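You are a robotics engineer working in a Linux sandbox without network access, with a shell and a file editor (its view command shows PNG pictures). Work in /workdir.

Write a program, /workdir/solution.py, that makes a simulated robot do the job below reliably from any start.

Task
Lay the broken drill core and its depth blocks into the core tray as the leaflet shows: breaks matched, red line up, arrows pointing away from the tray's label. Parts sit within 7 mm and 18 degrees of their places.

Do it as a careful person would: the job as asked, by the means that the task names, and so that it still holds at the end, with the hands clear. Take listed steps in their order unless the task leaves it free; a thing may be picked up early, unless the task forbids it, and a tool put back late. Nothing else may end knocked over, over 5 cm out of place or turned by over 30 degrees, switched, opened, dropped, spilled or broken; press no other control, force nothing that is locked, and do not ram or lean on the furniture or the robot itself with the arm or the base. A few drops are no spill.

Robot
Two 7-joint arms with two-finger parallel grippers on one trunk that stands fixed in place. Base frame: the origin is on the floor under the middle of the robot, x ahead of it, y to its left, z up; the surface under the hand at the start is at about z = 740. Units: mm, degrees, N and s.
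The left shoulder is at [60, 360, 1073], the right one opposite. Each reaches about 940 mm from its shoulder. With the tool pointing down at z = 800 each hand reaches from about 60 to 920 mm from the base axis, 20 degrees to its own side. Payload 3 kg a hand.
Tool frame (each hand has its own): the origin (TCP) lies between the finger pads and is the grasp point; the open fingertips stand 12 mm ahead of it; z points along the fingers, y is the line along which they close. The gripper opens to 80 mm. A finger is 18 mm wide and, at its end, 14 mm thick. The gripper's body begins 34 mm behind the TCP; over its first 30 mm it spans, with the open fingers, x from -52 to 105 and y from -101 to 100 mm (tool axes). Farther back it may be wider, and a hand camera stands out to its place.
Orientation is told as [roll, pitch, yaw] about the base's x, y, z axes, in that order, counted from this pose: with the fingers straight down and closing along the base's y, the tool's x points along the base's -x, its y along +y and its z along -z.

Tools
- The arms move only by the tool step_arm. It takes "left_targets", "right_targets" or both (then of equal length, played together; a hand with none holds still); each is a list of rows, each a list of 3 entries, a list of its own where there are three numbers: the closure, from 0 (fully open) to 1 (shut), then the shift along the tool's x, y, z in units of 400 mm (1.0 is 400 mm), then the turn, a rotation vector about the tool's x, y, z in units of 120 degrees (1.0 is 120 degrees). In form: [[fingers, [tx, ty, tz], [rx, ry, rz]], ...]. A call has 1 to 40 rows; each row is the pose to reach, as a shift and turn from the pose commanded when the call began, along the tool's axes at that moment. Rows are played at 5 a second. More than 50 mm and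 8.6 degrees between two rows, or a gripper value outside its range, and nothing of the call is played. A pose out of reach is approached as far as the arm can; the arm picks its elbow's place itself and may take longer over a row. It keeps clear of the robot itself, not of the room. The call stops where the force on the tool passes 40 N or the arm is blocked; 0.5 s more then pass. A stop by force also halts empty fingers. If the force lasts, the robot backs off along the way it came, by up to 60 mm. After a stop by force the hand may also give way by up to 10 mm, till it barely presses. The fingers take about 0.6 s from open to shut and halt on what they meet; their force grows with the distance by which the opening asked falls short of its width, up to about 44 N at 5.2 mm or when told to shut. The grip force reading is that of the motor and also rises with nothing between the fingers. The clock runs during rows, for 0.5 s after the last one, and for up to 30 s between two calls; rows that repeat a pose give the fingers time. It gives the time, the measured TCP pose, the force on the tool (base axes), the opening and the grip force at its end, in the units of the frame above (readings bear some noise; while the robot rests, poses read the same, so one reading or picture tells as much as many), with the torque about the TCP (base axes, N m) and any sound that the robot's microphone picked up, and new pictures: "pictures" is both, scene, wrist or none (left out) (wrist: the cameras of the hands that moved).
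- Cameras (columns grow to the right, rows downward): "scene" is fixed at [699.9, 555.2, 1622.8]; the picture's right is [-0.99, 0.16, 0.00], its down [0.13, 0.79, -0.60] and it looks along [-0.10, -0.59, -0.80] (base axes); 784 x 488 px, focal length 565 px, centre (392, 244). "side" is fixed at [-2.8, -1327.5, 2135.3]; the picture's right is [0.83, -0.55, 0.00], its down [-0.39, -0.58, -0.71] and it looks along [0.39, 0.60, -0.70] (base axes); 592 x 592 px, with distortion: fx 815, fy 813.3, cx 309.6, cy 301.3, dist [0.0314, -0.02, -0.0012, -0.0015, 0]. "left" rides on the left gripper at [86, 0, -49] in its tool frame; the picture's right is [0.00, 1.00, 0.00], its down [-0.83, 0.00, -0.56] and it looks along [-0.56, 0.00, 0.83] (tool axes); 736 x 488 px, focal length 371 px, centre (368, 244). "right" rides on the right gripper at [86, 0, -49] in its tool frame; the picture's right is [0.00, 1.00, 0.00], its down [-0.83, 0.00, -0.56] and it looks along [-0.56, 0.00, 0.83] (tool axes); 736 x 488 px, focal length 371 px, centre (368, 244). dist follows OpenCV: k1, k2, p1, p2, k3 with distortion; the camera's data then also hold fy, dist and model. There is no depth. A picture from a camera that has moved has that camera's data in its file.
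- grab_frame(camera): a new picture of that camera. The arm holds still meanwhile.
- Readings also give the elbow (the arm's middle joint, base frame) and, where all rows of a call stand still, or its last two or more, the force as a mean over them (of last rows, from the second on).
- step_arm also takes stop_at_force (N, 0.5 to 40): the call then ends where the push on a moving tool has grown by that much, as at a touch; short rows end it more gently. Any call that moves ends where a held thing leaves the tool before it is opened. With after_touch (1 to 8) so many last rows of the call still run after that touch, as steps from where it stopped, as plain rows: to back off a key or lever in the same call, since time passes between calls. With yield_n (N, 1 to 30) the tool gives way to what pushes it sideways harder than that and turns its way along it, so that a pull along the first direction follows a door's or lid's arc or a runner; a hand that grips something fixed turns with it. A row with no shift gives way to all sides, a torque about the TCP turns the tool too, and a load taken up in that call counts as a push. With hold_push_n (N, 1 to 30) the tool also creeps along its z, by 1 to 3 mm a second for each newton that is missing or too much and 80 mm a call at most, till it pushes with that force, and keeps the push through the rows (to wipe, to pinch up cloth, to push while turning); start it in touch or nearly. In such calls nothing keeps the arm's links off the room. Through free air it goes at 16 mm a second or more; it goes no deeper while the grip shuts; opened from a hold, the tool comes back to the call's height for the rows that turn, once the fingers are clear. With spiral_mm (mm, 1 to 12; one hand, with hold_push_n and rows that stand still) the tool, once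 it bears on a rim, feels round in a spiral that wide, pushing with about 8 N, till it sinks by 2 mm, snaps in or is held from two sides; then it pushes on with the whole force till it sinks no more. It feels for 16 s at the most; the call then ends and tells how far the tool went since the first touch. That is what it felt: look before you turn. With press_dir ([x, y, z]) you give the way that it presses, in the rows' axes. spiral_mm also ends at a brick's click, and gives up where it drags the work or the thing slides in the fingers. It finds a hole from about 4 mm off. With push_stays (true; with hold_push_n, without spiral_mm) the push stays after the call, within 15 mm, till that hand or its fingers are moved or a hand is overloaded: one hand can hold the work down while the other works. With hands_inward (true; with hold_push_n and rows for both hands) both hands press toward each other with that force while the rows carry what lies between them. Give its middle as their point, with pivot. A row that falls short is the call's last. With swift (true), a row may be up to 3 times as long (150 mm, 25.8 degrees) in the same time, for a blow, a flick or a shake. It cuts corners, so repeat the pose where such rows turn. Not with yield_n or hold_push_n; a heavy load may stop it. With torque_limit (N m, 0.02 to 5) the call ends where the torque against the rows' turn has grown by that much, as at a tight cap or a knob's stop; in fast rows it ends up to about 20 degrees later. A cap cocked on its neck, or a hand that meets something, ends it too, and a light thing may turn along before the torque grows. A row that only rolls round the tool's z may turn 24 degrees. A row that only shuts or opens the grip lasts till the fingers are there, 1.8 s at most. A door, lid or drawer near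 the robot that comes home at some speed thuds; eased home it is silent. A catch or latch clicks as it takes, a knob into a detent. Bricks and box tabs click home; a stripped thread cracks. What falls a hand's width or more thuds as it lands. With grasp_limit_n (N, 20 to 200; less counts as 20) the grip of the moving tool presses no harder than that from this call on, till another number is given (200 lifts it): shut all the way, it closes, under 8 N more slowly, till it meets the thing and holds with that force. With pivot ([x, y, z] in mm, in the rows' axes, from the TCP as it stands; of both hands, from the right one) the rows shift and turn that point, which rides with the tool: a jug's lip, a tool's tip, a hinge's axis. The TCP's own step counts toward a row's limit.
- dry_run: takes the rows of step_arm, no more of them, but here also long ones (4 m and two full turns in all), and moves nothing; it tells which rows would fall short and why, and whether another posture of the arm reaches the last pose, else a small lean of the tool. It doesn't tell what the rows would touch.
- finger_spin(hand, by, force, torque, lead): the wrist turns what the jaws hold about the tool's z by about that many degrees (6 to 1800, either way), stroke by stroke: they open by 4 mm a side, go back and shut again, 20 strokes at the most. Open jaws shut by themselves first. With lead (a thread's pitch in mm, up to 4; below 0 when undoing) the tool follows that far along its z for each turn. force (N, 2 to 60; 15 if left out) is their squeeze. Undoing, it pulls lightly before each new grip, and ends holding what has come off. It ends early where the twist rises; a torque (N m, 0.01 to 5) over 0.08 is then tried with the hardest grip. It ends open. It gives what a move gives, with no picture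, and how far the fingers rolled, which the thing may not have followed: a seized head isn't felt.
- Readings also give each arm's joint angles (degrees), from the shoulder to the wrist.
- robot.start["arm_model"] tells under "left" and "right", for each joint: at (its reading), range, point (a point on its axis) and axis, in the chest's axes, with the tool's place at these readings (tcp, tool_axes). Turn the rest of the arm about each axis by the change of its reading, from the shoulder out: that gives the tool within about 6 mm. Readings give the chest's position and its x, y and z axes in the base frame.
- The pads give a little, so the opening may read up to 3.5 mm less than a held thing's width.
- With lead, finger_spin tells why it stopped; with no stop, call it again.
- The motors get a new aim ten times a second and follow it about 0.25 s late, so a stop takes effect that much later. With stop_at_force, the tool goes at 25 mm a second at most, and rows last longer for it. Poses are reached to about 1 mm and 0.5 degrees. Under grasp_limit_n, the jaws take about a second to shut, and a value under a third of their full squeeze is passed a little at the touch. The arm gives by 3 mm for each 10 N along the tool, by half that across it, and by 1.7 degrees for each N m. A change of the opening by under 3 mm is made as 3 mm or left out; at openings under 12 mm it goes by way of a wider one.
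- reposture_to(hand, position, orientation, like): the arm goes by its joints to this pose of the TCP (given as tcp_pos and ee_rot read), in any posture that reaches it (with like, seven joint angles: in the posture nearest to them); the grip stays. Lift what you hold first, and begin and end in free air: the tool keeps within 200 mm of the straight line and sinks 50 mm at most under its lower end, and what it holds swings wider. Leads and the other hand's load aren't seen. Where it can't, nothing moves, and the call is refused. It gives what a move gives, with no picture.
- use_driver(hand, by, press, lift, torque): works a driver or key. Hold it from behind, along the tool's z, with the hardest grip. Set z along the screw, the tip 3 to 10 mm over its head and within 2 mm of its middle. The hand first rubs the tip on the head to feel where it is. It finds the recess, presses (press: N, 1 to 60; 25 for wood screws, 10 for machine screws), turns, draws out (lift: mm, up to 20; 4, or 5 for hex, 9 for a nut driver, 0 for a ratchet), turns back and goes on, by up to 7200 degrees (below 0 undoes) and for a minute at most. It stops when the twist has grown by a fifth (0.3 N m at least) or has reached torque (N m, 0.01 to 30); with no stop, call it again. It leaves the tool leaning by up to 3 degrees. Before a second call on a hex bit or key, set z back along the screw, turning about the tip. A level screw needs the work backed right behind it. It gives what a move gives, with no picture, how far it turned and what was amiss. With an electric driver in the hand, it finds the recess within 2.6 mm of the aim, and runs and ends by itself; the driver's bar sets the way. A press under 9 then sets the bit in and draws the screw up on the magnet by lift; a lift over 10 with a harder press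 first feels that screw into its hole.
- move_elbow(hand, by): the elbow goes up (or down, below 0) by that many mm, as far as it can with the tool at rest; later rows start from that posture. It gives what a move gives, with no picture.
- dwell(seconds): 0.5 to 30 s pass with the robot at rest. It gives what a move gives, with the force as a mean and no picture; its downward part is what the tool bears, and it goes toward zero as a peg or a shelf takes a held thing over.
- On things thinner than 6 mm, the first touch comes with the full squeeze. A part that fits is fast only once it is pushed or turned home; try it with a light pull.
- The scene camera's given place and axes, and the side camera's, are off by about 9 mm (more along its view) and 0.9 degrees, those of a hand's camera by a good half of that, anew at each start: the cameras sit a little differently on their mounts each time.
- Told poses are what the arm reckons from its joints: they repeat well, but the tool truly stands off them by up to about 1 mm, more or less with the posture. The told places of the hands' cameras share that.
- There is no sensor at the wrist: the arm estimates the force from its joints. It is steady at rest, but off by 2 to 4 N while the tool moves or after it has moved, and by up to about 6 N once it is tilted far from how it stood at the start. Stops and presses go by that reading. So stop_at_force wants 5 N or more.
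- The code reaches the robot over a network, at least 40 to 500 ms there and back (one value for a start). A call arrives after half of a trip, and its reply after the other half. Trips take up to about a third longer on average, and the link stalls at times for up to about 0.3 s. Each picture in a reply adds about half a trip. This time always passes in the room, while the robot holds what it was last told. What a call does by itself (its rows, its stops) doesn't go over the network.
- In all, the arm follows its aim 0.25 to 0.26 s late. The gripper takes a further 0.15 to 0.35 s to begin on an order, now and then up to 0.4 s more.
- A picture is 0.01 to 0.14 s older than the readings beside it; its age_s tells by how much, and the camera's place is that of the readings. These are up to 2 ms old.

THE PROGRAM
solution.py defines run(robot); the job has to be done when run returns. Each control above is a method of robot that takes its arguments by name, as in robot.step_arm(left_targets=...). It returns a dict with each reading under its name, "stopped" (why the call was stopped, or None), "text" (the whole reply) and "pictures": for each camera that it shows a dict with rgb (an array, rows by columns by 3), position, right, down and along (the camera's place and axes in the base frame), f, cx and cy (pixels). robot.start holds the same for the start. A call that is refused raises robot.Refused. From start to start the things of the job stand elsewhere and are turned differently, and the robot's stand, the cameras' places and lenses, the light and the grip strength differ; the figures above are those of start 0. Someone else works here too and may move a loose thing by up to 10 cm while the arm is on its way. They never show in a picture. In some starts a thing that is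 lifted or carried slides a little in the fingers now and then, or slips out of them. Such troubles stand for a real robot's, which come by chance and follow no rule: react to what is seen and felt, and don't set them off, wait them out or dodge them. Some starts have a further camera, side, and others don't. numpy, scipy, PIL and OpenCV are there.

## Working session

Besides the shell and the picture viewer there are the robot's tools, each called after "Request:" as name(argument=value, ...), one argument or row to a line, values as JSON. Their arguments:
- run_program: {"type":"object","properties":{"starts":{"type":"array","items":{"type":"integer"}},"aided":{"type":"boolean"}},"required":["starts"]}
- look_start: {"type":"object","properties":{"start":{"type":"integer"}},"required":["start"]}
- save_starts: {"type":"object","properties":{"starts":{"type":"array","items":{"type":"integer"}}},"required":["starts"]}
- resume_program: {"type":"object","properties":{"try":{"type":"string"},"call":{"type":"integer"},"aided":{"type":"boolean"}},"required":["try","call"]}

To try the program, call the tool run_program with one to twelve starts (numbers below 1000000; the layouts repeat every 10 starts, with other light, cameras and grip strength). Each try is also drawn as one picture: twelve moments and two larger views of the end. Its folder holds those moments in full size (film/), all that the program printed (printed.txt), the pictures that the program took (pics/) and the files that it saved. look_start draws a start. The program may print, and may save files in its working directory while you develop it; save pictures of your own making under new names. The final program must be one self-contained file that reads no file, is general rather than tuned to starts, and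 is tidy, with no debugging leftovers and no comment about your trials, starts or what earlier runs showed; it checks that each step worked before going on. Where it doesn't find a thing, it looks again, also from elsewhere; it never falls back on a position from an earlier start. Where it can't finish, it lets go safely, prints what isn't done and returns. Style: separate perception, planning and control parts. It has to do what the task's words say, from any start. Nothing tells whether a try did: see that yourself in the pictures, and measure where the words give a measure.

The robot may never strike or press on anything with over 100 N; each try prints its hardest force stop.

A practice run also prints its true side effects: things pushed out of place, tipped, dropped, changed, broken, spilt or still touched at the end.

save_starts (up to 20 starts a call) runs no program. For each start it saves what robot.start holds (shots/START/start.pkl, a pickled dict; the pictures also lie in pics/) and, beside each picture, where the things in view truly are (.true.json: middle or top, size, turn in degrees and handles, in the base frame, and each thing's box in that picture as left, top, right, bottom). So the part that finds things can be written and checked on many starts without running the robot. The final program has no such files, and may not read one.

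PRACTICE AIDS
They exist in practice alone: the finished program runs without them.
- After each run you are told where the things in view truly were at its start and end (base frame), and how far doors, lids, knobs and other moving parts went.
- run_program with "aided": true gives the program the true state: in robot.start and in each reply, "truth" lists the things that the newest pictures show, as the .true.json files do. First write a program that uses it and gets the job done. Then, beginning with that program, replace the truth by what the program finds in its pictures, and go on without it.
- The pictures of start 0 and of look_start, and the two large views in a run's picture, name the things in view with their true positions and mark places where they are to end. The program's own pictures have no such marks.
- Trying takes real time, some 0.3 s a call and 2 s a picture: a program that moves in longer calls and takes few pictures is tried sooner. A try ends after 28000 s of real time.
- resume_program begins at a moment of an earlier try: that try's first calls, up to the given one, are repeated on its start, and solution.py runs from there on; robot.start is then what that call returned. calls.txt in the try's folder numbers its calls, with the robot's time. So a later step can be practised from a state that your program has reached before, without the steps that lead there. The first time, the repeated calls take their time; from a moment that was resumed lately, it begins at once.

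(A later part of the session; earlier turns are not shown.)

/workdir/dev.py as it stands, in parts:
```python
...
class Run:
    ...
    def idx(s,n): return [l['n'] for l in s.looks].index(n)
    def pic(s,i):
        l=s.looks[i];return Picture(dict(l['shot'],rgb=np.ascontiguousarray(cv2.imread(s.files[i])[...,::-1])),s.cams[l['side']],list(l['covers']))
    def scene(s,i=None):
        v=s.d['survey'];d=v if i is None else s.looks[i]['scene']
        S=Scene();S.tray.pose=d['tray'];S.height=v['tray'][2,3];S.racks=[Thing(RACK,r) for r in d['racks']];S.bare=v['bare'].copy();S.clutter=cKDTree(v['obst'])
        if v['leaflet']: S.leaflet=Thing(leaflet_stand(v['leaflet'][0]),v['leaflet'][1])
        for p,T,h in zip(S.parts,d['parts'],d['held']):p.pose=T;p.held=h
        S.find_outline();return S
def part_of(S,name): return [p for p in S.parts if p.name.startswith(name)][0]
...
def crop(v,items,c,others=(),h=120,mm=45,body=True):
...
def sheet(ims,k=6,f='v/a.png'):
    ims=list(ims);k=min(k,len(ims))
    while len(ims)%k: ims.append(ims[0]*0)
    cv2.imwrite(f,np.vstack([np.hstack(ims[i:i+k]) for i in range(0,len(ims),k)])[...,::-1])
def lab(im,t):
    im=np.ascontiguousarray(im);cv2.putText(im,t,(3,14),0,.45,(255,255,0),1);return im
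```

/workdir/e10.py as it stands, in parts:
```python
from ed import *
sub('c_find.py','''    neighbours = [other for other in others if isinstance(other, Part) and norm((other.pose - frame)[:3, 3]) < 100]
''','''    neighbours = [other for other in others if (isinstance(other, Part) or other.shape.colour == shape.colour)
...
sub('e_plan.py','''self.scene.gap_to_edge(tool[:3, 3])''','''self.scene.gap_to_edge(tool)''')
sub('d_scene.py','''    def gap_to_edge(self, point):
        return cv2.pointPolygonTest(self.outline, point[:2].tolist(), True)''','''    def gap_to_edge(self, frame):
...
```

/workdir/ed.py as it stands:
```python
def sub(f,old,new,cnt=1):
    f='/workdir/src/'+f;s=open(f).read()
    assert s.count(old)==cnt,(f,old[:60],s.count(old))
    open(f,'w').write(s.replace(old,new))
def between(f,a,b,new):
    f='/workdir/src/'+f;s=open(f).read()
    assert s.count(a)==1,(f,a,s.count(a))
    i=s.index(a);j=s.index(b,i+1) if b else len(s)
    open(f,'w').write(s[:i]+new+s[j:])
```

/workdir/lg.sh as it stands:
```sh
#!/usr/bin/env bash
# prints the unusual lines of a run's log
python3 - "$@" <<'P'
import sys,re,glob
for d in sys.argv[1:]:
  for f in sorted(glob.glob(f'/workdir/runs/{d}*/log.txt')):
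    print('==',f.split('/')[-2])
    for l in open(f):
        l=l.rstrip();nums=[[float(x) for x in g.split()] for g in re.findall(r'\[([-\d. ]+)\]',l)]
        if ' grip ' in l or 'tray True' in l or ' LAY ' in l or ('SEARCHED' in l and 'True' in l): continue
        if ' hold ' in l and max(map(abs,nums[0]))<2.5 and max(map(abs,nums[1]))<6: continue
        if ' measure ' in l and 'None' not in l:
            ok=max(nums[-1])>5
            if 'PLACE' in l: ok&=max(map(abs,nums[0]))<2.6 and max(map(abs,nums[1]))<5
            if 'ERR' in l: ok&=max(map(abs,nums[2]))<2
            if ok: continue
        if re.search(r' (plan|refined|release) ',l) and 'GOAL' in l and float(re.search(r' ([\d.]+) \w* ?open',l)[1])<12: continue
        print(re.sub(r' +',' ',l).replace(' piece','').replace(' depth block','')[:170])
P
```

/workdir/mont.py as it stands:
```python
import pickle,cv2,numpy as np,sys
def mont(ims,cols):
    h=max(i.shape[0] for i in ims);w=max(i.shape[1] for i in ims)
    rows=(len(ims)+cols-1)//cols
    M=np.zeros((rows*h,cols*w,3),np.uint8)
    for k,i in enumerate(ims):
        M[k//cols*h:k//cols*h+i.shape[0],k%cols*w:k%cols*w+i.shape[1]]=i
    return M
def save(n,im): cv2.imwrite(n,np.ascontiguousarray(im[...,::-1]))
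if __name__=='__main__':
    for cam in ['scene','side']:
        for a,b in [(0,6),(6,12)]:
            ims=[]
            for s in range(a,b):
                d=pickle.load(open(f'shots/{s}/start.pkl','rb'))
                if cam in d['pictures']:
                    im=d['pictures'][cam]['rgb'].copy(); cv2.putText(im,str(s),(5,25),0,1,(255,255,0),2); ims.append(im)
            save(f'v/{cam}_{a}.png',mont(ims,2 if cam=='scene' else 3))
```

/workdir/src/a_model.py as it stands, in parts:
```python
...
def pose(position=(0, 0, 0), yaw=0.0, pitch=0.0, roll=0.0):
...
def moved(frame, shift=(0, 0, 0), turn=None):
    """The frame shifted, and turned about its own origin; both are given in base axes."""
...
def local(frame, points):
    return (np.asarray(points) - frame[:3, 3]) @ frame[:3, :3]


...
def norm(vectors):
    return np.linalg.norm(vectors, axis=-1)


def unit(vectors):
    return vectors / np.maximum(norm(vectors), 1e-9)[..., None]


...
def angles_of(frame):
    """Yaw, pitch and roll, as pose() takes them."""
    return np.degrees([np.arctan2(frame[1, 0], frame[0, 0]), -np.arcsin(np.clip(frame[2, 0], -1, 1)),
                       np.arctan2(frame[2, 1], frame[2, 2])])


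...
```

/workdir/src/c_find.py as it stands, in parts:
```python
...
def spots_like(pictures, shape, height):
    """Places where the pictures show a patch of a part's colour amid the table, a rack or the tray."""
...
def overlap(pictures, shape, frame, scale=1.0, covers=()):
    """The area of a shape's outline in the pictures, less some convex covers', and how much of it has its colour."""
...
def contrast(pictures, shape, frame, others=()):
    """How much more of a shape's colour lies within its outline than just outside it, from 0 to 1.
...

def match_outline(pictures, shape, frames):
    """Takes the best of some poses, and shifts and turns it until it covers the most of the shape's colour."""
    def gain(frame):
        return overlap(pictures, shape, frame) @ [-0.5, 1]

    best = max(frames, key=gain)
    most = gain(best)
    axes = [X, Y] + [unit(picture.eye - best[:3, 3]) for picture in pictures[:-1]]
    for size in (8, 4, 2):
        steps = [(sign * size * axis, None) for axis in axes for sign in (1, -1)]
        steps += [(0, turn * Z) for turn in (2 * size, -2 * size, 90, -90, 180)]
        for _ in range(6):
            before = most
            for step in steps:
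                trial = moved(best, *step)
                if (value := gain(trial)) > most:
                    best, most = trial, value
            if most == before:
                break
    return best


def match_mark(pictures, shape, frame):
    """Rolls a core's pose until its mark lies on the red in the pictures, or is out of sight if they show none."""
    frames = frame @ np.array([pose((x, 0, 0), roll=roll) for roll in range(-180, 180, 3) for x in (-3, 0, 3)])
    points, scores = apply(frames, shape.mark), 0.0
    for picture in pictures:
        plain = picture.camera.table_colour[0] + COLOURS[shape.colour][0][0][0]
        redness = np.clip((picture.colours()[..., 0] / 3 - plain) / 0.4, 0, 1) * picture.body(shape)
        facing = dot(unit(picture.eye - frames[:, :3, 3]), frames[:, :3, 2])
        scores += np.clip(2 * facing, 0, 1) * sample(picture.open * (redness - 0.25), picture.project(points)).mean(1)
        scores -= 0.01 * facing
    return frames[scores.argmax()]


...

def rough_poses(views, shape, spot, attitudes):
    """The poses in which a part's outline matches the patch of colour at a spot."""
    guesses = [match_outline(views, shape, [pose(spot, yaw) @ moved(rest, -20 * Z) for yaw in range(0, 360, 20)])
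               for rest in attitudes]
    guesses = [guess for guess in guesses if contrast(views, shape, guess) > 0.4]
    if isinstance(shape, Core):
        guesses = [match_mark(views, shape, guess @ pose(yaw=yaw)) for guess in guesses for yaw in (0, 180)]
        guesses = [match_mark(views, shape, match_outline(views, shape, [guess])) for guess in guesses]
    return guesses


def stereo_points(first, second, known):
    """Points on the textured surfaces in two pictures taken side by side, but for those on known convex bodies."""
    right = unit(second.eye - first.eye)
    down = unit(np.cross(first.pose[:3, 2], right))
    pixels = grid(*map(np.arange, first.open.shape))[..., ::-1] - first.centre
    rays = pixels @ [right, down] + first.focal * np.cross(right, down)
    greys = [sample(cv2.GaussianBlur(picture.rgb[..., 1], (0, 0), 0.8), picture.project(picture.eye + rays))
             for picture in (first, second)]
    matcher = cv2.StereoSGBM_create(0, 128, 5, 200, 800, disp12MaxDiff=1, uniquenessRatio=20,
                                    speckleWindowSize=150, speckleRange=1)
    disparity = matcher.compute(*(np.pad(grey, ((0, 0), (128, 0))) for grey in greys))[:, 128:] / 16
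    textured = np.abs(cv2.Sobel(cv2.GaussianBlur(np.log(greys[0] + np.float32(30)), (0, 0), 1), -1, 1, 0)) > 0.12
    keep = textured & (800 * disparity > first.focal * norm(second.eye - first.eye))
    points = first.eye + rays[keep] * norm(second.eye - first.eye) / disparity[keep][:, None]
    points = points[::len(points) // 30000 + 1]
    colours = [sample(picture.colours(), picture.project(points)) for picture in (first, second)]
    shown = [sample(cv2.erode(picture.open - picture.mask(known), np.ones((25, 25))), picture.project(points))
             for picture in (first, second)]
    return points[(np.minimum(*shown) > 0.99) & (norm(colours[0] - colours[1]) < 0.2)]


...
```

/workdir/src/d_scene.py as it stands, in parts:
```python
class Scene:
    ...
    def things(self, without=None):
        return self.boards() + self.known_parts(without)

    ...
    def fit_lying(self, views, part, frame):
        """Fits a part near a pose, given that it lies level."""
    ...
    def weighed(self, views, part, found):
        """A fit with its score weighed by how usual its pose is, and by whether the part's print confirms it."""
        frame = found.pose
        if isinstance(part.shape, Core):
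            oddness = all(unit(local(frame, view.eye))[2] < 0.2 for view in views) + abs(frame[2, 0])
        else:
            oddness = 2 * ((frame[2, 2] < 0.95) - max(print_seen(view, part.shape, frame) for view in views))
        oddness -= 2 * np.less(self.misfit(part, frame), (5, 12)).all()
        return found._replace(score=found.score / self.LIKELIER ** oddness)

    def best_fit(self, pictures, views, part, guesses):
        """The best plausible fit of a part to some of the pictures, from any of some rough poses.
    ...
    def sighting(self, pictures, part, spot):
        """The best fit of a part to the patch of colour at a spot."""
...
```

Request:
run_program(
  starts=[42,44,46,47],
  aided=true,
)

```text
start 42: the program ran to its end; ended at 1848 s after 740 calls; force stops 0; side effects: cr block2 on the floor; picture: runs/020_start42/film.png
truly, at the start (base frame, mm): yellow depth block middle [583.0, -143.0, 760.0], turned -170.0 degrees; short laterite piece middle [654.0, -594.0, 758.0], turned -168.0 degrees; long laterite piece middle [554.0, 113.0, 758.0], turned -68.0 degrees; short sandstone piece middle [850.0, 179.0, 758.0], turned -175.0 degrees; long sandstone piece middle [700.0, -469.0, 766.0], turned -90.0 degrees; green depth block middle [535.0, -2.0, 760.0], turned 164.0 degrees; long marl piece middle [550.0, 235.0, 758.0], turned -13.0 degrees; short marl piece middle [550.0, -336.0, 758.0], turned -122.0 degrees; long limestone piece middle [551.0, -436.0, 758.0], turned -173.0 degrees; short limestone piece middle [848.0, 369.0, 758.0], turned -54.0 degrees; red depth block middle [541.0, -202.0, 760.0], turned 148.0 degrees; short basalt piece middle [700.0, -347.0, 766.0], turned -90.0 degrees; long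 basalt piece middle [700.0, 156.0, 766.0], turned -90.0 degrees; short granite piece middle [768.0, 290.0, 766.0], turned 90.0 degrees; long granite piece middle [548.0, -532.0, 758.0], turned -175.0 degrees; white depth block middle [586.0, -83.0, 760.0], turned -100.0 degrees
truly, at the end (base frame, mm): yellow depth block middle [774.0, 34.0, 765.0], turned -90.0 degrees; short laterite piece middle [773.0, -11.0, 763.0], turned -90.0 degrees; long laterite piece middle [774.0, -78.0, 763.0], turned -90.0 degrees; short sandstone piece middle [773.0, -150.0, 763.0], turned -90.0 degrees; long sandstone piece middle [773.0, -214.0, 763.0], turned -90.0 degrees; green depth block middle [716.0, 34.0, 765.0], turned -90.0 degrees; long marl piece middle [715.0, -25.0, 763.0], turned -90.0 degrees; short marl piece middle [715.0, -90.0, 763.0], turned -90.0 degrees; long limestone piece middle [715.0, -163.0, 763.0], turned -90.0 degrees; short limestone piece middle [715.0, -230.0, 763.0], turned -90.0 degrees; red depth block middle [966.0, -315.0, 10.0], turned -120.0 degrees; short basalt piece middle [657.0, -7.0, 763.0], turned -90.0 degrees; long basalt piece middle [657.0, -71.0, 763.0], turned -90.0 degrees; short granite piece middle [657.0, -133.0, 763.0], turned -90.0 degrees; long granite piece middle [657.0, -199.0, 763.0], turned -90.0 degrees; white depth block middle [657.0, -252.0, 765.0], turned -90.0 degrees
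Not done: the red depth block is not at its place in the tray.

start 44: the program ran to its end; ended at 1722 s after 760 calls; force stops 0; side effects: none; picture: runs/020_start44/film.png
truly, at the start (base frame, mm): yellow depth block middle [581.0, -176.0, 760.0], turned -174.0 degrees; short laterite piece middle [550.0, -373.0, 758.0], turned -57.0 degrees; long laterite piece middle [861.0, 276.0, 758.0], turned -123.0 degrees; short sandstone piece middle [648.0, 172.0, 766.0], turned 90.0 degrees; long sandstone piece middle [637.0, -600.0, 758.0], turned -27.0 degrees; green depth block middle [581.0, -10.0, 760.0], turned -46.0 degrees; long marl piece middle [648.0, 298.0, 766.0], turned -90.0 degrees; short marl piece middle [858.0, -456.0, 758.0], turned 82.0 degrees; long limestone piece middle [865.0, -376.0, 758.0], turned 2.0 degrees; short limestone piece middle [561.0, 143.0, 758.0], turned 155.0 degrees; red depth block middle [546.0, -73.0, 760.0], turned -156.0 degrees; short basalt piece middle [558.0, -460.0, 758.0], turned -90.0 degrees; long basalt piece middle [716.0, 183.0, 766.0], turned -90.0 degrees; short granite piece middle [784.0, 317.0, 766.0], turned 90.0 degrees; long granite piece middle [768.0, -355.0, 766.0], turned -90.0 degrees; white depth block middle [542.0, -230.0, 760.0], turned -86.0 degrees
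truly, at the end (base frame, mm): yellow depth block middle [774.0, 33.0, 765.0], turned -90.0 degrees; short laterite piece middle [772.0, -11.0, 763.0], turned -90.0 degrees; long laterite piece middle [773.0, -78.0, 763.0], turned -90.0 degrees; short sandstone piece middle [772.0, -148.0, 763.0], turned -90.0 degrees; long sandstone piece middle [772.0, -214.0, 763.0], turned -90.0 degrees; green depth block middle [714.0, 32.0, 765.0], turned 90.0 degrees; long marl piece middle [715.0, -26.0, 763.0], turned -90.0 degrees; short marl piece middle [716.0, -91.0, 763.0], turned -90.0 degrees; long limestone piece middle [715.0, -163.0, 763.0], turned -90.0 degrees; short limestone piece middle [714.0, -229.0, 763.0], turned -90.0 degrees; red depth block middle [656.0, 33.0, 765.0], turned 90.0 degrees; short basalt piece middle [656.0, -7.0, 763.0], turned -90.0 degrees; long basalt piece middle [656.0, -72.0, 763.0], turned -90.0 degrees; short granite piece middle [657.0, -134.0, 763.0], turned -90.0 degrees; long granite piece middle [657.0, -200.0, 763.0], turned -90.0 degrees; white depth block middle [657.0, -252.0, 765.0], turned -90.0 degrees

start 46: the program ran to its end; ended at 1442 s after 620 calls; force stops 0; side effects: none; picture: runs/020_start46/film.png
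truly, at the start (base frame, mm): yellow depth block middle [586.0, -280.0, 760.0], turned -35.0 degrees; short laterite piece middle [893.0, -457.0, 758.0], turned 47.0 degrees; long laterite piece middle [643.0, 342.0, 758.0], turned -17.0 degrees; short sandstone piece middle [568.0, -102.0, 758.0], turned -13.0 degrees; long sandstone piece middle [700.0, -520.0, 766.0], turned -90.0 degrees; green depth block middle [589.0, -8.0, 760.0], turned -93.0 degrees; long marl piece middle [544.0, 90.0, 758.0], turned 98.0 degrees; short marl piece middle [768.0, -539.0, 766.0], turned -90.0 degrees; long limestone piece middle [548.0, -422.0, 758.0], turned 168.0 degrees; short limestone piece middle [543.0, 221.0, 758.0], turned 178.0 degrees; red depth block middle [528.0, -262.0, 760.0], turned 28.0 degrees; short basalt piece middle [700.0, -397.0, 766.0], turned -90.0 degrees; long basalt piece middle [700.0, 106.0, 766.0], turned -90.0 degrees; short granite piece middle [802.0, 342.0, 758.0], turned -107.0 degrees; long granite piece middle [612.0, -605.0, 758.0], turned 164.0 degrees; white depth block middle [541.0, -174.0, 760.0], turned 146.0 degrees
truly, at the end (base frame, mm): yellow depth block middle [773.0, -17.0, 765.0], turned -90.0 degrees; short laterite piece middle [772.0, -61.0, 763.0], turned -91.0 degrees; long laterite piece middle [773.0, -128.0, 763.0], turned -90.0 degrees; short sandstone piece middle [774.0, -199.0, 763.0], turned -90.0 degrees; long sandstone piece middle [774.0, -265.0, 763.0], turned -90.0 degrees; green depth block middle [716.0, -18.0, 765.0], turned 90.0 degrees; long marl piece middle [715.0, -75.0, 763.0], turned -90.0 degrees; short marl piece middle [715.0, -141.0, 763.0], turned -90.0 degrees; long limestone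 piece middle [715.0, -213.0, 763.0], turned -90.0 degrees; short limestone piece middle [715.0, -280.0, 763.0], turned -90.0 degrees; red depth block middle [657.0, -17.0, 765.0], turned 90.0 degrees; short basalt piece middle [656.0, -58.0, 763.0], turned -90.0 degrees; long basalt piece middle [657.0, -122.0, 763.0], turned -90.0 degrees; short granite piece middle [657.0, -182.0, 763.0], turned -90.0 degrees; long granite piece middle [657.0, -250.0, 763.0], turned -90.0 degrees; white depth block middle [656.0, -302.0, 765.0], turned -90.0 degrees

start 47: the program ran to its end; ended at 1293 s after 518 calls; force stops 0; side effects: none; picture: runs/020_start47/film.png
truly, at the start (base frame, mm): yellow depth block middle [552.0, -144.0, 760.0], turned 154.0 degrees; short laterite piece middle [549.0, -389.0, 758.0], turned -38.0 degrees; long laterite piece middle [548.0, 293.0, 758.0], turned -125.0 degrees; short sandstone piece middle [537.0, 156.0, 758.0], turned -127.0 degrees; long sandstone piece middle [548.0, -486.0, 758.0], turned -52.0 degrees; green depth block middle [541.0, -53.0, 760.0], turned -92.0 degrees; long marl piece middle [632.0, 221.0, 766.0], turned -90.0 degrees; short marl piece middle [877.0, -532.0, 758.0], turned -83.0 degrees; long limestone piece middle [632.0, -526.0, 766.0], turned 90.0 degrees; short limestone piece middle [858.0, 323.0, 758.0], turned 88.0 degrees; red depth block middle [564.0, 39.0, 760.0], turned 5.0 degrees; short basalt piece middle [700.0, -397.0, 766.0], turned -90.0 degrees; long basalt piece middle [700.0, 106.0, 766.0], turned -90.0 degrees; short granite piece middle [768.0, 240.0, 766.0], turned 90.0 degrees; long granite piece middle [768.0, -405.0, 766.0], turned -90.0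 degrees; white depth block middle [548.0, -266.0, 760.0], turned 92.0 degrees
truly, at the end (base frame, mm): yellow depth block middle [773.0, -17.0, 765.0], turned 90.0 degrees; short laterite piece middle [772.0, -61.0, 763.0], turned -90.0 degrees; long laterite piece middle [772.0, -128.0, 763.0], turned -90.0 degrees; short sandstone piece middle [772.0, -199.0, 763.0], turned -90.0 degrees; long sandstone piece middle [772.0, -263.0, 763.0], turned -90.0 degrees; green depth block middle [715.0, -18.0, 765.0], turned -90.0 degrees; long marl piece middle [715.0, -76.0, 763.0], turned -90.0 degrees; short marl piece middle [714.0, -141.0, 763.0], turned -90.0 degrees; long limestone piece middle [715.0, -212.0, 763.0], turned -90.0 degrees; short limestone piece middle [714.0, -279.0, 763.0], turned -90.0 degrees; red depth block middle [656.0, -16.0, 765.0], turned -90.0 degrees; short basalt piece middle [657.0, -58.0, 763.0], turned -90.0 degrees; long basalt piece middle [656.0, -122.0, 763.0], turned -90.0 degrees; short granite piece middle [656.0, -182.0, 763.0], turned -89.0 degrees; long granite piece middle [656.0, -250.0, 763.0], turned -90.0 degrees; white depth block middle [658.0, -302.0, 765.0], turned 90.0 degrees
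```

```bash
cd /workdir; ./lg.sh 020_start42 | grep -n "red\b\|CHAOS\|held thing\|END" | cut -c1-170 | head -40; for s in 44 46 47; do grep -c CHAOS runs/020_start$s/log.txt; grep -c "held thing" runs/020_start$s/log.txt; tail -1 runs/020_start$s/log.txt; done
```

```text
7: 94 242 CHAOS drop [772.2 -6.3 940. ] yaw 90 tilt 4 lean -4
11:119 305 CHAOS drop [ 658. -104.6 827.5] yaw -63 tilt 4 lean -2
13:127 322 LOST red None
18:152 389 CHAOS drop [ 550.1 -207.2 790.5] yaw -55 tilt 6 lean 5
21:173 457 CHAOS drop [ 551.3 -213.8 791.2] yaw 161 tilt 22 lean -18
25:198 518 CHAOS drop [698. -96.1 827.5] yaw 49 tilt 8 lean -5
31:224 586 CHAOS drop [ 539.1 -160.7 791.3] yaw 4 tilt 24 lean -23
48:447 1156 SEARCHED red False
50:482 1232 SEARCHED red False
58:616 1564 SEARCHED red False
61:651 1641 SEARCHED red False
65:690 1730 SEARCHED red False
67:724 1807 SEARCHED red False
70:740 1848 END real 1954s cpu 304s 302 MB worst seen [inf inf] true tilt 90
6
0
760  1722 END real 2015s cpu 370s 298 MB worst seen [ 1.8 10. ] true tilt 9
6
4
620  1442 END real 1832s cpu 372s 292 MB worst seen [ 2.5 11.9] true tilt 11
6
0
518  1293 END real 1559s cpu 276s 290 MB worst seen [1.9 2.8] true tilt 0
```

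```bash
cd /workdir && ./lg.sh 020_start44 | sed 's/scores.*//;s/squar open//' | cut -c1-130
```

```text
== 020_start44
 52 88 survey True [ 714.9 -109.9 741.4][-90. 0. 0.] 2 racks, leaflet [ 0. 107.8 -0. ] missing ['short marl', 'long limestone'] 36
 54 121 FOUND short marl [ 859.1 -454.1 759.4][82.4 -0. 1.2] ERR [0.9 0.1 1.4] 0
 56 127 FOUND long limestone [ 864.1 -376.7 759.4][ 1.9 -0. -0.1] ERR [ 0.1 -0.6 1.4] -0
 91 205 plan long laterite left 19.2  44 lift 0.0 REST [548. 60. 759.4][180. -0. 0.] 13.1s
104 249 CHAOS drop [651.1 42.5 839.6] yaw 7 tilt 10 lean -4
107 252 FOUND long laterite [712.1 113.2 759.4][-178.5 0. 46.8] ERR [-0.1 -0.8 1.4] 1 tilt 48
107 252 plan long laterite left 17.5 touch open 80 lift 0.0 REST [712.8 87.7 759.4][-178.5 0. 46.8] 0.3s
115 271 short left [673.4 85.9 847.2] yaw -88 tilt 12 lean -12 aim [673.8 85.6 852.2] yaw -88 tilt 11 lean -11
116 271 plan long laterite left 17.5 touch open 80 lift 0.0 REST [713. 88. 759.4][-179.9 -0. 55.6] 0.2s
118 273 LOST short sandstone None
124 287 short left [661. 75.4 828. ] yaw -75 tilt 12 lean 12 aim [661.5 73.8 833. ] yaw -75 tilt 13 lean 13
125 287 plan long laterite left 18.6  44 lift 0.0 REST [548. 60. 759.4][180. -0. 0.] 11.0s
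127 303 FOUND short sandstone [648.1 199.9 768.4][91.8 -0.1 0. ] ERR [ 0.1 -0.3 2.4] 2
149 353 CHAOS drop [760.7 -65.3 829.4] yaw 84 tilt 8 lean -8
152 357 FOUND long laterite [712.8 -31.3 764.4][-90.1 0. -7.6] ERR [-1.2 -0.4 1.4] -0 tilt 4
165 382 INSPECT
169 389 plan short sandstone left 18.6  44 lift 0.0 REST [ 552. -156. 759.4][ 0. -0. 0.] 9.4s
198 465 CHAOS drop [ 740.4 -142.8 828.6] yaw 110 tilt 7 lean -7
202 472 FOUND short sandstone [ 715.8 -142.5 764.4][-89.6 0. -17.5] ERR [-0.2 -0.3 1.4] 0 tilt 18
202 472 plan short sandstone right 19.9  44 lift 0.0 REST [ 552. -156. 759.4][-135. -0. 0.] 5.4s
223 521 CHAOS drop [ 685.8 -130.7 828.7] yaw 62 tilt 8 lean -8
226 525 FOUND short sandstone [ 655.7 -136.8 764.4][-89.7 -0. -75. ] ERR [-0.3 -0.6 1.4] 0 tilt 77
226 525 plan short sandstone right 63.7  44 lift 0.0 REST [548. 288. 759.4][ 0. -0. -54.] 3.7s
239 560 plan short sandstone left 17.5 touch open 80 lift 0.0 REST [549.6 262.9 759.4][ 0.5 -0. -50.2] 0.4s
252 589 short left [510.5 263.7 848.3] yaw -89 tilt 12 lean -12 aim [510.9 263.1 852.3] yaw -89 tilt 11 lean -11
267 621 CHAOS drop [ 762.3 -130. 828. ] yaw 94 tilt 9 lean -9
270 626 FOUND short sandstone [716. -83.8 765.4][-90.3 -1. 79.6] ERR [-0.1 -0.5 2.4] -0 tilt 79
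270 626 plan short sandstone left 64.0  44 lift 0.0 REST [548. 288. 759.4][ 0. -0. 54.] 12.0s
283 667 release short sandstone left 60.8  44 lift 2.2 REST [548. 288. 759.4][ 0. -0. 54.] 0.0s
287 673 plan short sandstone left 17.5 touch open 80 lift 0.0 REST [548.3 313.3 759.4][-0.1 -0. 55.3] 0.2s
295 692 short left [509.7 302.5 846.8] yaw -75 tilt 12 lean -12 aim [510. 302.2 852.4] yaw -75 tilt 11 lean -11
309 724 CHAOS drop [719.7 -44.7 830. ] yaw 109 tilt 11 lean -7
349 812 SEARCHED short sandstone False
349 812 INSPECT
391 904 SEARCHED short sandstone False
391 904 INSPECT
410 948 INSPECT
424 984 ! stopped in row 8 (right hand): the force on the tool changed by as much as was asked; the []
425 985 short right [715. 29. 814.4] yaw 90 tilt 2 lean 0 aim [714.9 30.1 779.9] yaw 90 tilt 2 lean -0
429 992 ! stopped in row 9 (right hand): the force on the tool changed by as much as was asked; the []
430 993 short right [715.8 27.6 814.7] yaw 90 tilt 2 lean 0 aim [715.1 29.7 780.1] yaw 90 tilt 2 lean -0
438 1007 INSPECT
458 1054 ! stopped in row 8 (left hand): the force on the tool changed by as much as was asked; the c []
459 1055 short left [714. 30.8 814.7] yaw -90 tilt 0 lean 0 aim [714.3 32.5 779.1] yaw -90 tilt 0 lean 0
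463 1061 ! stopped in row 8 (left hand): the force on the tool changed by as much as was asked; the c []
464 1062 short left [715.2 30.3 815. ] yaw -90 tilt 1 lean 0 aim [714.6 32.2 778.9] yaw -90 tilt 1 lean 0
471 1074 INSPECT
483 1103 FOUND short sandstone [716.7 8.6 764.4][ -89.7 -0. -131.4] ERR [ 0.7 -3.2 1.4] 0 tilt 90
483 1103 plan short sandstone left 66.6  44 lift 0.0 REST [ 552. -156. 759.4][ 0. -0. -126.] 0.3s
486 1110 plan short sandstone left 48.6  44 lift 0.0 REST [ 552. -156. 759.4][ 0. -0. -90.] 0.2s
509 1157 INSPECT
530 1205 INSPECT
554 1257 measure short marl PLACE [-0.3 1.3 -0. ][ 0.1 -0. -8.3] ERR [0.4 0.1 1.4] 0 tilt 8 
554 1257 INSPECT
558 1264 measure short marl PLACE [ 0.3 1. -0. ][ -0.2 -0. -10. ] ERR [ 0. -0.3 1.4] -0 tilt 8 
572 1298 INSPECT
576 1305 measure short marl PLACE [ 0.6 1.1 -0. ][-0.1 -0. -9.7] ERR [ 0.4 -0.4 1.4] -0 tilt 8 
589 1335 INSPECT
593 1343 measure short marl PLACE [ 0.6 1.1 -0. ][-0.1 -0. -9.6] ERR [ 0.4 -0.5 1.4] 0 tilt 8 
609 1381 INSPECT
617 1399 measure short marl PLACE [ 0.5 1.1 -0. ][-0.1 -0. -9.6] ERR [ 0.4 -0.5 1.4] -0 tilt 8 
629 1428 INSPECT
634 1437 measure short marl PLACE [ 0.5 1.1 -0. ][-0.2 -0. -9.8] ERR [ 0.3 -0.3 1.4] -0 tilt 8 
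650 1474 INSPECT
657 1489 measure short marl PLACE [ 0.4 1.1 -0. ][ -0.1 -0. -10.2] ERR [ 0.3 -0.7 1.4] 0 tilt 9 
668 1518 hold [-2.6 -0.2 0.7][0.4 0.9 1.2] ERR [-0.2 0.5 2.1] 0 tilt 1
673 1527 INSPECT
683 1547 measure short marl PLACE [ 0.5 1.4 -0. ][-0.2 -0. -9.8] ERR [ 0.5 -0.6 1.4] -0 tilt 9 
695 1576 INSPECT
699 1584 measure short marl PLACE [ 0.5 1.5 -0. ][-0.1 -0. -9.9] ERR [ 0.7 -0.5 1.4] 0 tilt 9 
711 1611 INSPECT
715 1619 measure short marl PLACE [ 0.7 1.4 -0. ][ -0.1 -0. -10.1] ERR [ 0.4 -0.9 1.4] -0 tilt 9 
715 1619 INSPECT
719 1628 measure short marl PLACE [ 0.6 1.4 -0. ][ -0.1 -0. -10.1] ERR [ 0.3 -0.4 1.4] -0 tilt 9 
719 1628 plan short sandstone left 34.5 touch open 80 lift 0.0 REST [ 550.6 -181.8 759.4][ -0. -0. -88.9] 0.4s
730 1657 short left [ 512.4 -182.1 847.2] yaw -91 tilt 12 lean -12 aim [ 512.2 -182.6 852.8] yaw -91 tilt 11 lean -11
748 1694 INSPECT
752 1702 measure short marl PLACE [ 0.5 1.4 -0. ][-0.1 -0. -9.9] ERR [ 0.5 -0.4 1.4] -0 tilt 9 
752 1702 INSPECT
757 1713 measure short marl PLACE [ 0.5 1.4 -0. ][ -0.1 -0. -10. ] ERR [ 0.5 -0.5 1.4] -0 tilt 9 
760 1722 END real 2015s cpu 370s 298 MB worst seen [ 1.8 10. ] true tilt 9
```

```bash
cd /workdir && cat > t41.py <<'E'
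from dev import *
run,name,a,b=sys.argv[1:5];R=Run(run);ims=[]
for i,l in enumerate(R.looks):
    t=[t for n,t in l['truth'].items() if n.startswith(name)]
    if int(a)<=l['n']<=int(b) and t:
        S=R.scene(i);v=R.pic(i);p=part_of(S,name);c=np.array(t[0]['centre'])
        sp=[s for s in spots_like([v],p.shape,S.height) if norm((s-c)[:2])<50]
        f=S.sighting([v],p,sp[0] if sp else c)
        print(l['n'],c,t[0]['tilt'],len(sp),'%.2f'%f.score,None if f.pose is None else (f.pose[:3,3],angles_of(f.pose),contrast([v],p.shape,f.pose,S.things(p))))
        ims.append(lab(crop(v,[(p.shape,f.pose)],c,S.things(p),h=125,mm=60),'%d %.2f'%(l['n'],f.score)))
sheet(ims,5)
E
python t41.py 020_start44 "short sand" 309 356
```

```text
310 [716.  10. 763.] 90 1 0.12 (array([716.79, -17.78, 780.47]), array([ 95.63,  65.1 , -13.48]), np.float64(0.8478756169445582))
313 [716.  10. 763.] 90 1 0.34 (array([715.06,   5.9 , 764.37]), array([-89.49,   0.05, 168.02]), np.float64(0.8267740651757893))
318 [716.  10. 763.] 90 0 0.00 None
320 [716.  10. 763.] 90 1 0.49 (array([713.84,   7.07, 768.41]), array([ -90.63,   -0.8 , -132.46]), np.float64(0.8031700415656035))
322 [716.  10. 763.] 90 1 0.46 (array([715.52,   0.7 , 764.42]), array([ 87.89,  -0.  , 151.53]), np.float64(0.8569122487016663))
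326 [716.  10. 763.] 90 1 0.41 (array([713.67,   1.41, 778.48]), array([ 82.82,  23.26, 171.68]), np.float64(0.8141269566967071))
331 [716.  10. 763.] 90 1 0.46 (array([715.5 ,  14.91, 764.43]), array([ -89.6 ,   -0.14, -154.8 ]), np.float64(0.7720089299973982))
336 [716.  10. 763.] 90 1 0.50 (array([708.13,  -2.85, 779.23]), array([ -17.16,   58.02, -131.59]), np.float64(0.8470624574153673))
342 [716.  10. 763.] 90 0 0.00 None
347 [716.  10. 763.] 90 0 0.00 None
349 [716.  10. 763.] 90 0 0.00 None
351 [716.  10. 763.] 90 1 0.40 (array([714.07,  -4.82, 772.48]), array([ -86.57,   20.79, -163.55]), np.float64(0.8125331778448387))
354 [716.  10. 763.] 90 1 0.41 (array([714.66,  11.3 , 770.38]), array([ 89.99,  -0.05, 171.92]), np.float64(0.7970545865011632))
356 [716.  10. 763.] 90 1 0.32 (array([714.83,   5.27, 770.49]), array([ -90.63,  -18.  , -163.21]), np.float64(0.8082081245636387))
```

View /workdir/v/a.png

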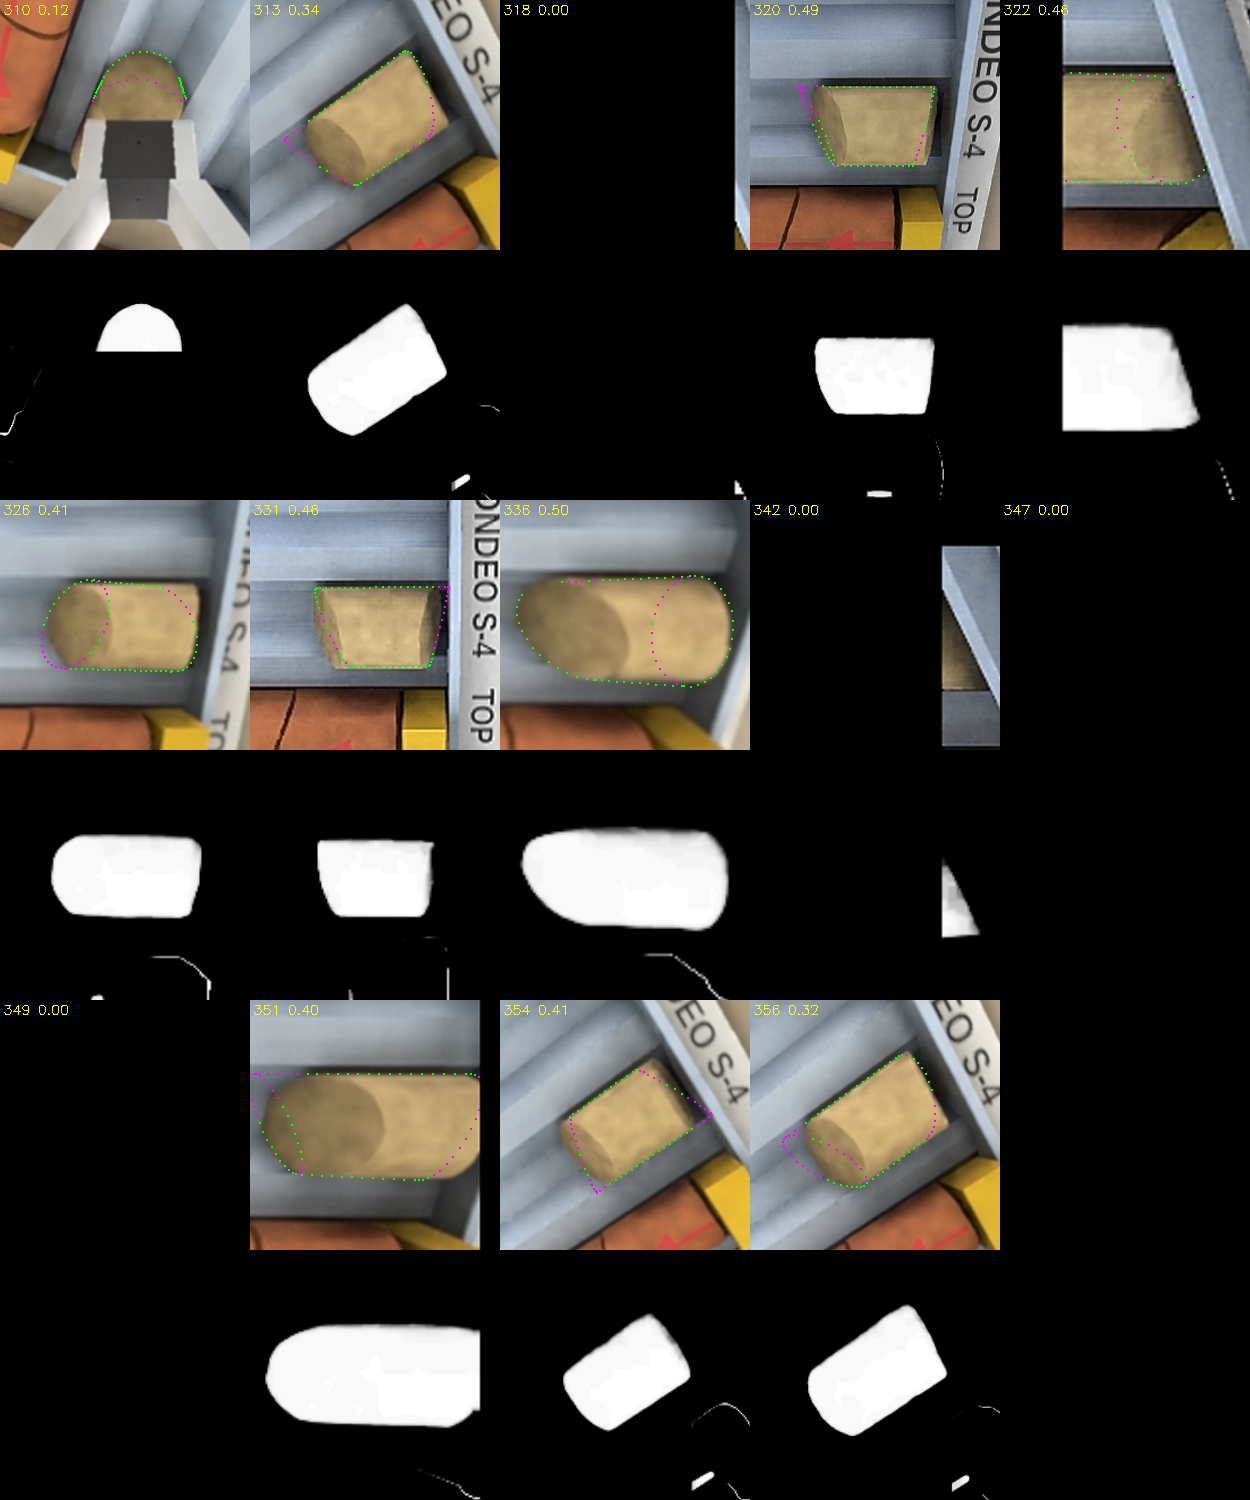

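```bash
cd /workdir && cat > e.py <<'E'
from ed import *
between('c_find.py','def match_outline','def match_mark','''def match_outline(pictures, shape, frames):
    """Takes the best of some attitudes, and shifts and turns it until it covers the most of the shape's colour."""
    def gain(frame):
        return overlap(pictures, shape, frame) @ [-0.5, 1]

    best = frames[0]
    axes = [X, Y] + [unit(picture.eye - best[:3, 3]) for picture in pictures[:-1]]
    for size in (8, 4, 2):
        if size > 2:
            best = max([best] + [moved(frame, (best - frame)[:3, 3]) for frame in frames], key=gain)
        most = gain(best)
        steps = [(sign * size * axis, None) for axis in axes for sign in (1, -1)]
        steps += [(0, sign * 2 * size * Z) for sign in (1, -1)]
        for _ in range(6):
            before = most
            for step in steps:
                trial = moved(best, *step)
                if (value := gain(trial)) > most:
                    best, most = trial, value
            if most == before:
                break
    return best


def mark_hidden(pictures, frame):
    return all(unit(local(frame, picture.eye))[2] < 0.2 for picture in pictures)


''')
between('c_find.py','def rough_poses','def stereo_points','''def rough_poses(views, shape, spot, attitudes):
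    """The poses in which a part's outline matches the patch of colour at a spot.

    A core's roll is told by its mark, or by its slanted ends where the mark is out of sight.
    """
    for rest in attitudes:
        guess = match_outline(views, shape, [pose(spot, yaw) @ moved(rest, -20 * Z) for yaw in range(0, 360, 20)])
        if contrast(views, shape, guess) < 0.4:
            continue
        if isinstance(shape, Block):
            yield guess
            continue
        for frame in (match_mark(views, shape, guess @ pose(yaw=yaw)) for yaw in (0, 180)):
            if mark_hidden(views, frame):
                for sign in (1, -1):
                    yield match_outline(views, shape, [frame @ pose(roll=sign * roll) for roll in range(0, 91, 15)])
            else:
                yield match_mark(views, shape, match_outline(views, shape, [frame]))


''')
sub('d_scene.py',"oddness = all(unit(local(frame, view.eye))[2] < 0.2 for view in views) + abs(frame[2, 0])","oddness = mark_hidden(views, frame) + abs(frame[2, 0])")
E
python e.py; python t41.py 020_start44 "short sand" 309 356 | cut -c1-120; timeout 500 python evm.py new 020 016_start25 018
```

```text
310 [716.  10. 763.] 90 1 0.16 (array([716.38, -13.74, 770.76]), array([ 96.56,  67.35, -31.1 ]), np.float64(0.732954301
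313 [716.  10. 763.] 90 1 0.45 (array([714.75,   4.16, 771.48]), array([-89.94,   2.01, 171.95]), np.float64(0.796636687
318 [716.  10. 763.] 90 0 0.00 None
320 [716.  10. 763.] 90 1 0.52 (array([714.24,   7.16, 767.37]), array([ -90.72,   -1.02, -133.2 ]), np.float64(0.807950
322 [716.  10. 763.] 90 1 0.43 (array([709.17,   8.42, 775.65]), array([ 73.87,  24.93, 111.25]), np.float64(0.862095635
326 [716.  10. 763.] 90 1 0.63 (array([717.2 ,  13.14, 764.4 ]), array([-91.46,  -0.33, -94.51]), np.float64(0.894300483
331 [716.  10. 763.] 90 1 0.65 (array([715.9 ,  11.61, 764.43]), array([-90.49,   0.  , -89.78]), np.float64(0.804986412
336 [716.  10. 763.] 90 1 0.65 (array([714.06,  12.61, 768.42]), array([  91.66,    0.07, -105.68]), np.float64(0.849564
342 [716.  10. 763.] 90 0 0.00 None
347 [716.  10. 763.] 90 0 0.00 None
349 [716.  10. 763.] 90 0 0.00 None
351 [716.  10. 763.] 90 1 0.58 (array([716.75,  12.78, 764.39]), array([-91.82,   0.01, -91.8 ]), np.float64(0.899115227
354 [716.  10. 763.] 90 1 0.49 (array([716.7 ,  11.94, 764.41]), array([-91.15,   0.36, -96.12]), np.float64(0.862228683
356 [716.  10. 763.] 90 1 0.45 (array([714.87,   4.1 , 771.44]), array([-90.03,   1.84, 171.55]), np.float64(0.802610558
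020_start47 154 green depth block  [-3.  1.  2.  1. -8.] -> [ -6.  -1.   5.  -1. -54.] z 765.0 tilt 54
018_start39 138 short sandstone piece  [-17.  56.  -0.  14. -89.] -> [ -6.   1.  -0.   0. -48.] z 758.0 tilt 144
2130 bad 2 time 399
```

```bash
cd /workdir && cat > t42.py <<'E'
from dev import *
R=Run('020_start44');ims=[]
for n in (313,320,354,331):
    i=R.idx(n);S=R.scene(i);v=R.pic(i);p=part_of(S,'short sand');c=np.array([716,10,760.])
    T=pose((716,12,764.4),-90,0,-92);f=S.fit_lying([v],p,T)
    print(n,'true facing',unit(local(T,v.eye)),'score',f.score,angles_of(f.pose),contrast([v],p.shape,f.pose,S.things(p)))
    ims.append(crop(v,[(p.shape,f.pose)],c,S.things(p),h=150,mm=45))
    for g in rough_poses([v],p.shape,c,p.shape.outlines): print('  ',g[:3,3],angles_of(g),mark_hidden([v],g),S.best_fit([v],[v],p,[g]).score)
sheet(ims)
E
python t42.py
```

```text
313 true facing [ 0.16 -0.98 -0.16] score 0.6673568881535048 [-89.21  -0.   -92.02] 0.9191307006383463
   [715.9   9.  758. ] [ -92.   -0. -174.] True 0.2608270502767692
   [715.9   7.  758. ] [-92.  -0. 156.] True 0.408342140669926
   [715.9   7.  758. ] [ 88.  -0. 174.] True 0.2947940120203883
   [715.9   7.  758. ] [ 88.  -0. 144.] True 0.28312426743890146
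320 true facing [ 0.05 -0.89 -0.46] score 0.6345386059570318 [-90.03   0.   -87.92] 0.8895073074697489
   [719.69   9.02 758.  ] [ -92.   -0. -156.] True 0.46120621252758215
   [719.69   9.02 758.  ] [ -92.   -0. -156.] True 0.46120621252758215
   [719.69   9.02 758.  ] [  88.   -0. -114.] True 0.39623507865270213
   [719.69   9.02 758.  ] [ 92.  -0. 141.] True 0.34855762203319124
354 true facing [ 0.   -0.98 -0.21] score 0.6034213852512902 [-89.64  -0.01 -90.03] 0.8719677020268345
   [718.  12. 758.] [-92.  -0. -81.] True 0.5264077636599964
   [718.  10. 758.] [-92.  -0. 159.] True 0.2990463108249113
   [716.   8. 758.] [  88.   -0. -114.] True 0.2611355765439237
   [716.  10. 758.] [ 88.  -0. 171.] True 0.2679336804378457
331 true facing [-0.07 -0.83 -0.56] score 0.7375736835194301 [-90.5    0.01 -89.91] 0.8094076797886426
   [720.1  11.  758. ] [ -88.   -0. -147.] True 0.4100095145081142
   [720.1  11.  758. ] [ -88.   -0. -147.] True 0.4100095145081142
   [720.1  11.  758. ] [ 92.  -0. 147.] True 0.34427648034536285
   [720.1  11.  758. ] [ 92.  -0. 147.] True 0.34427648034536285
```

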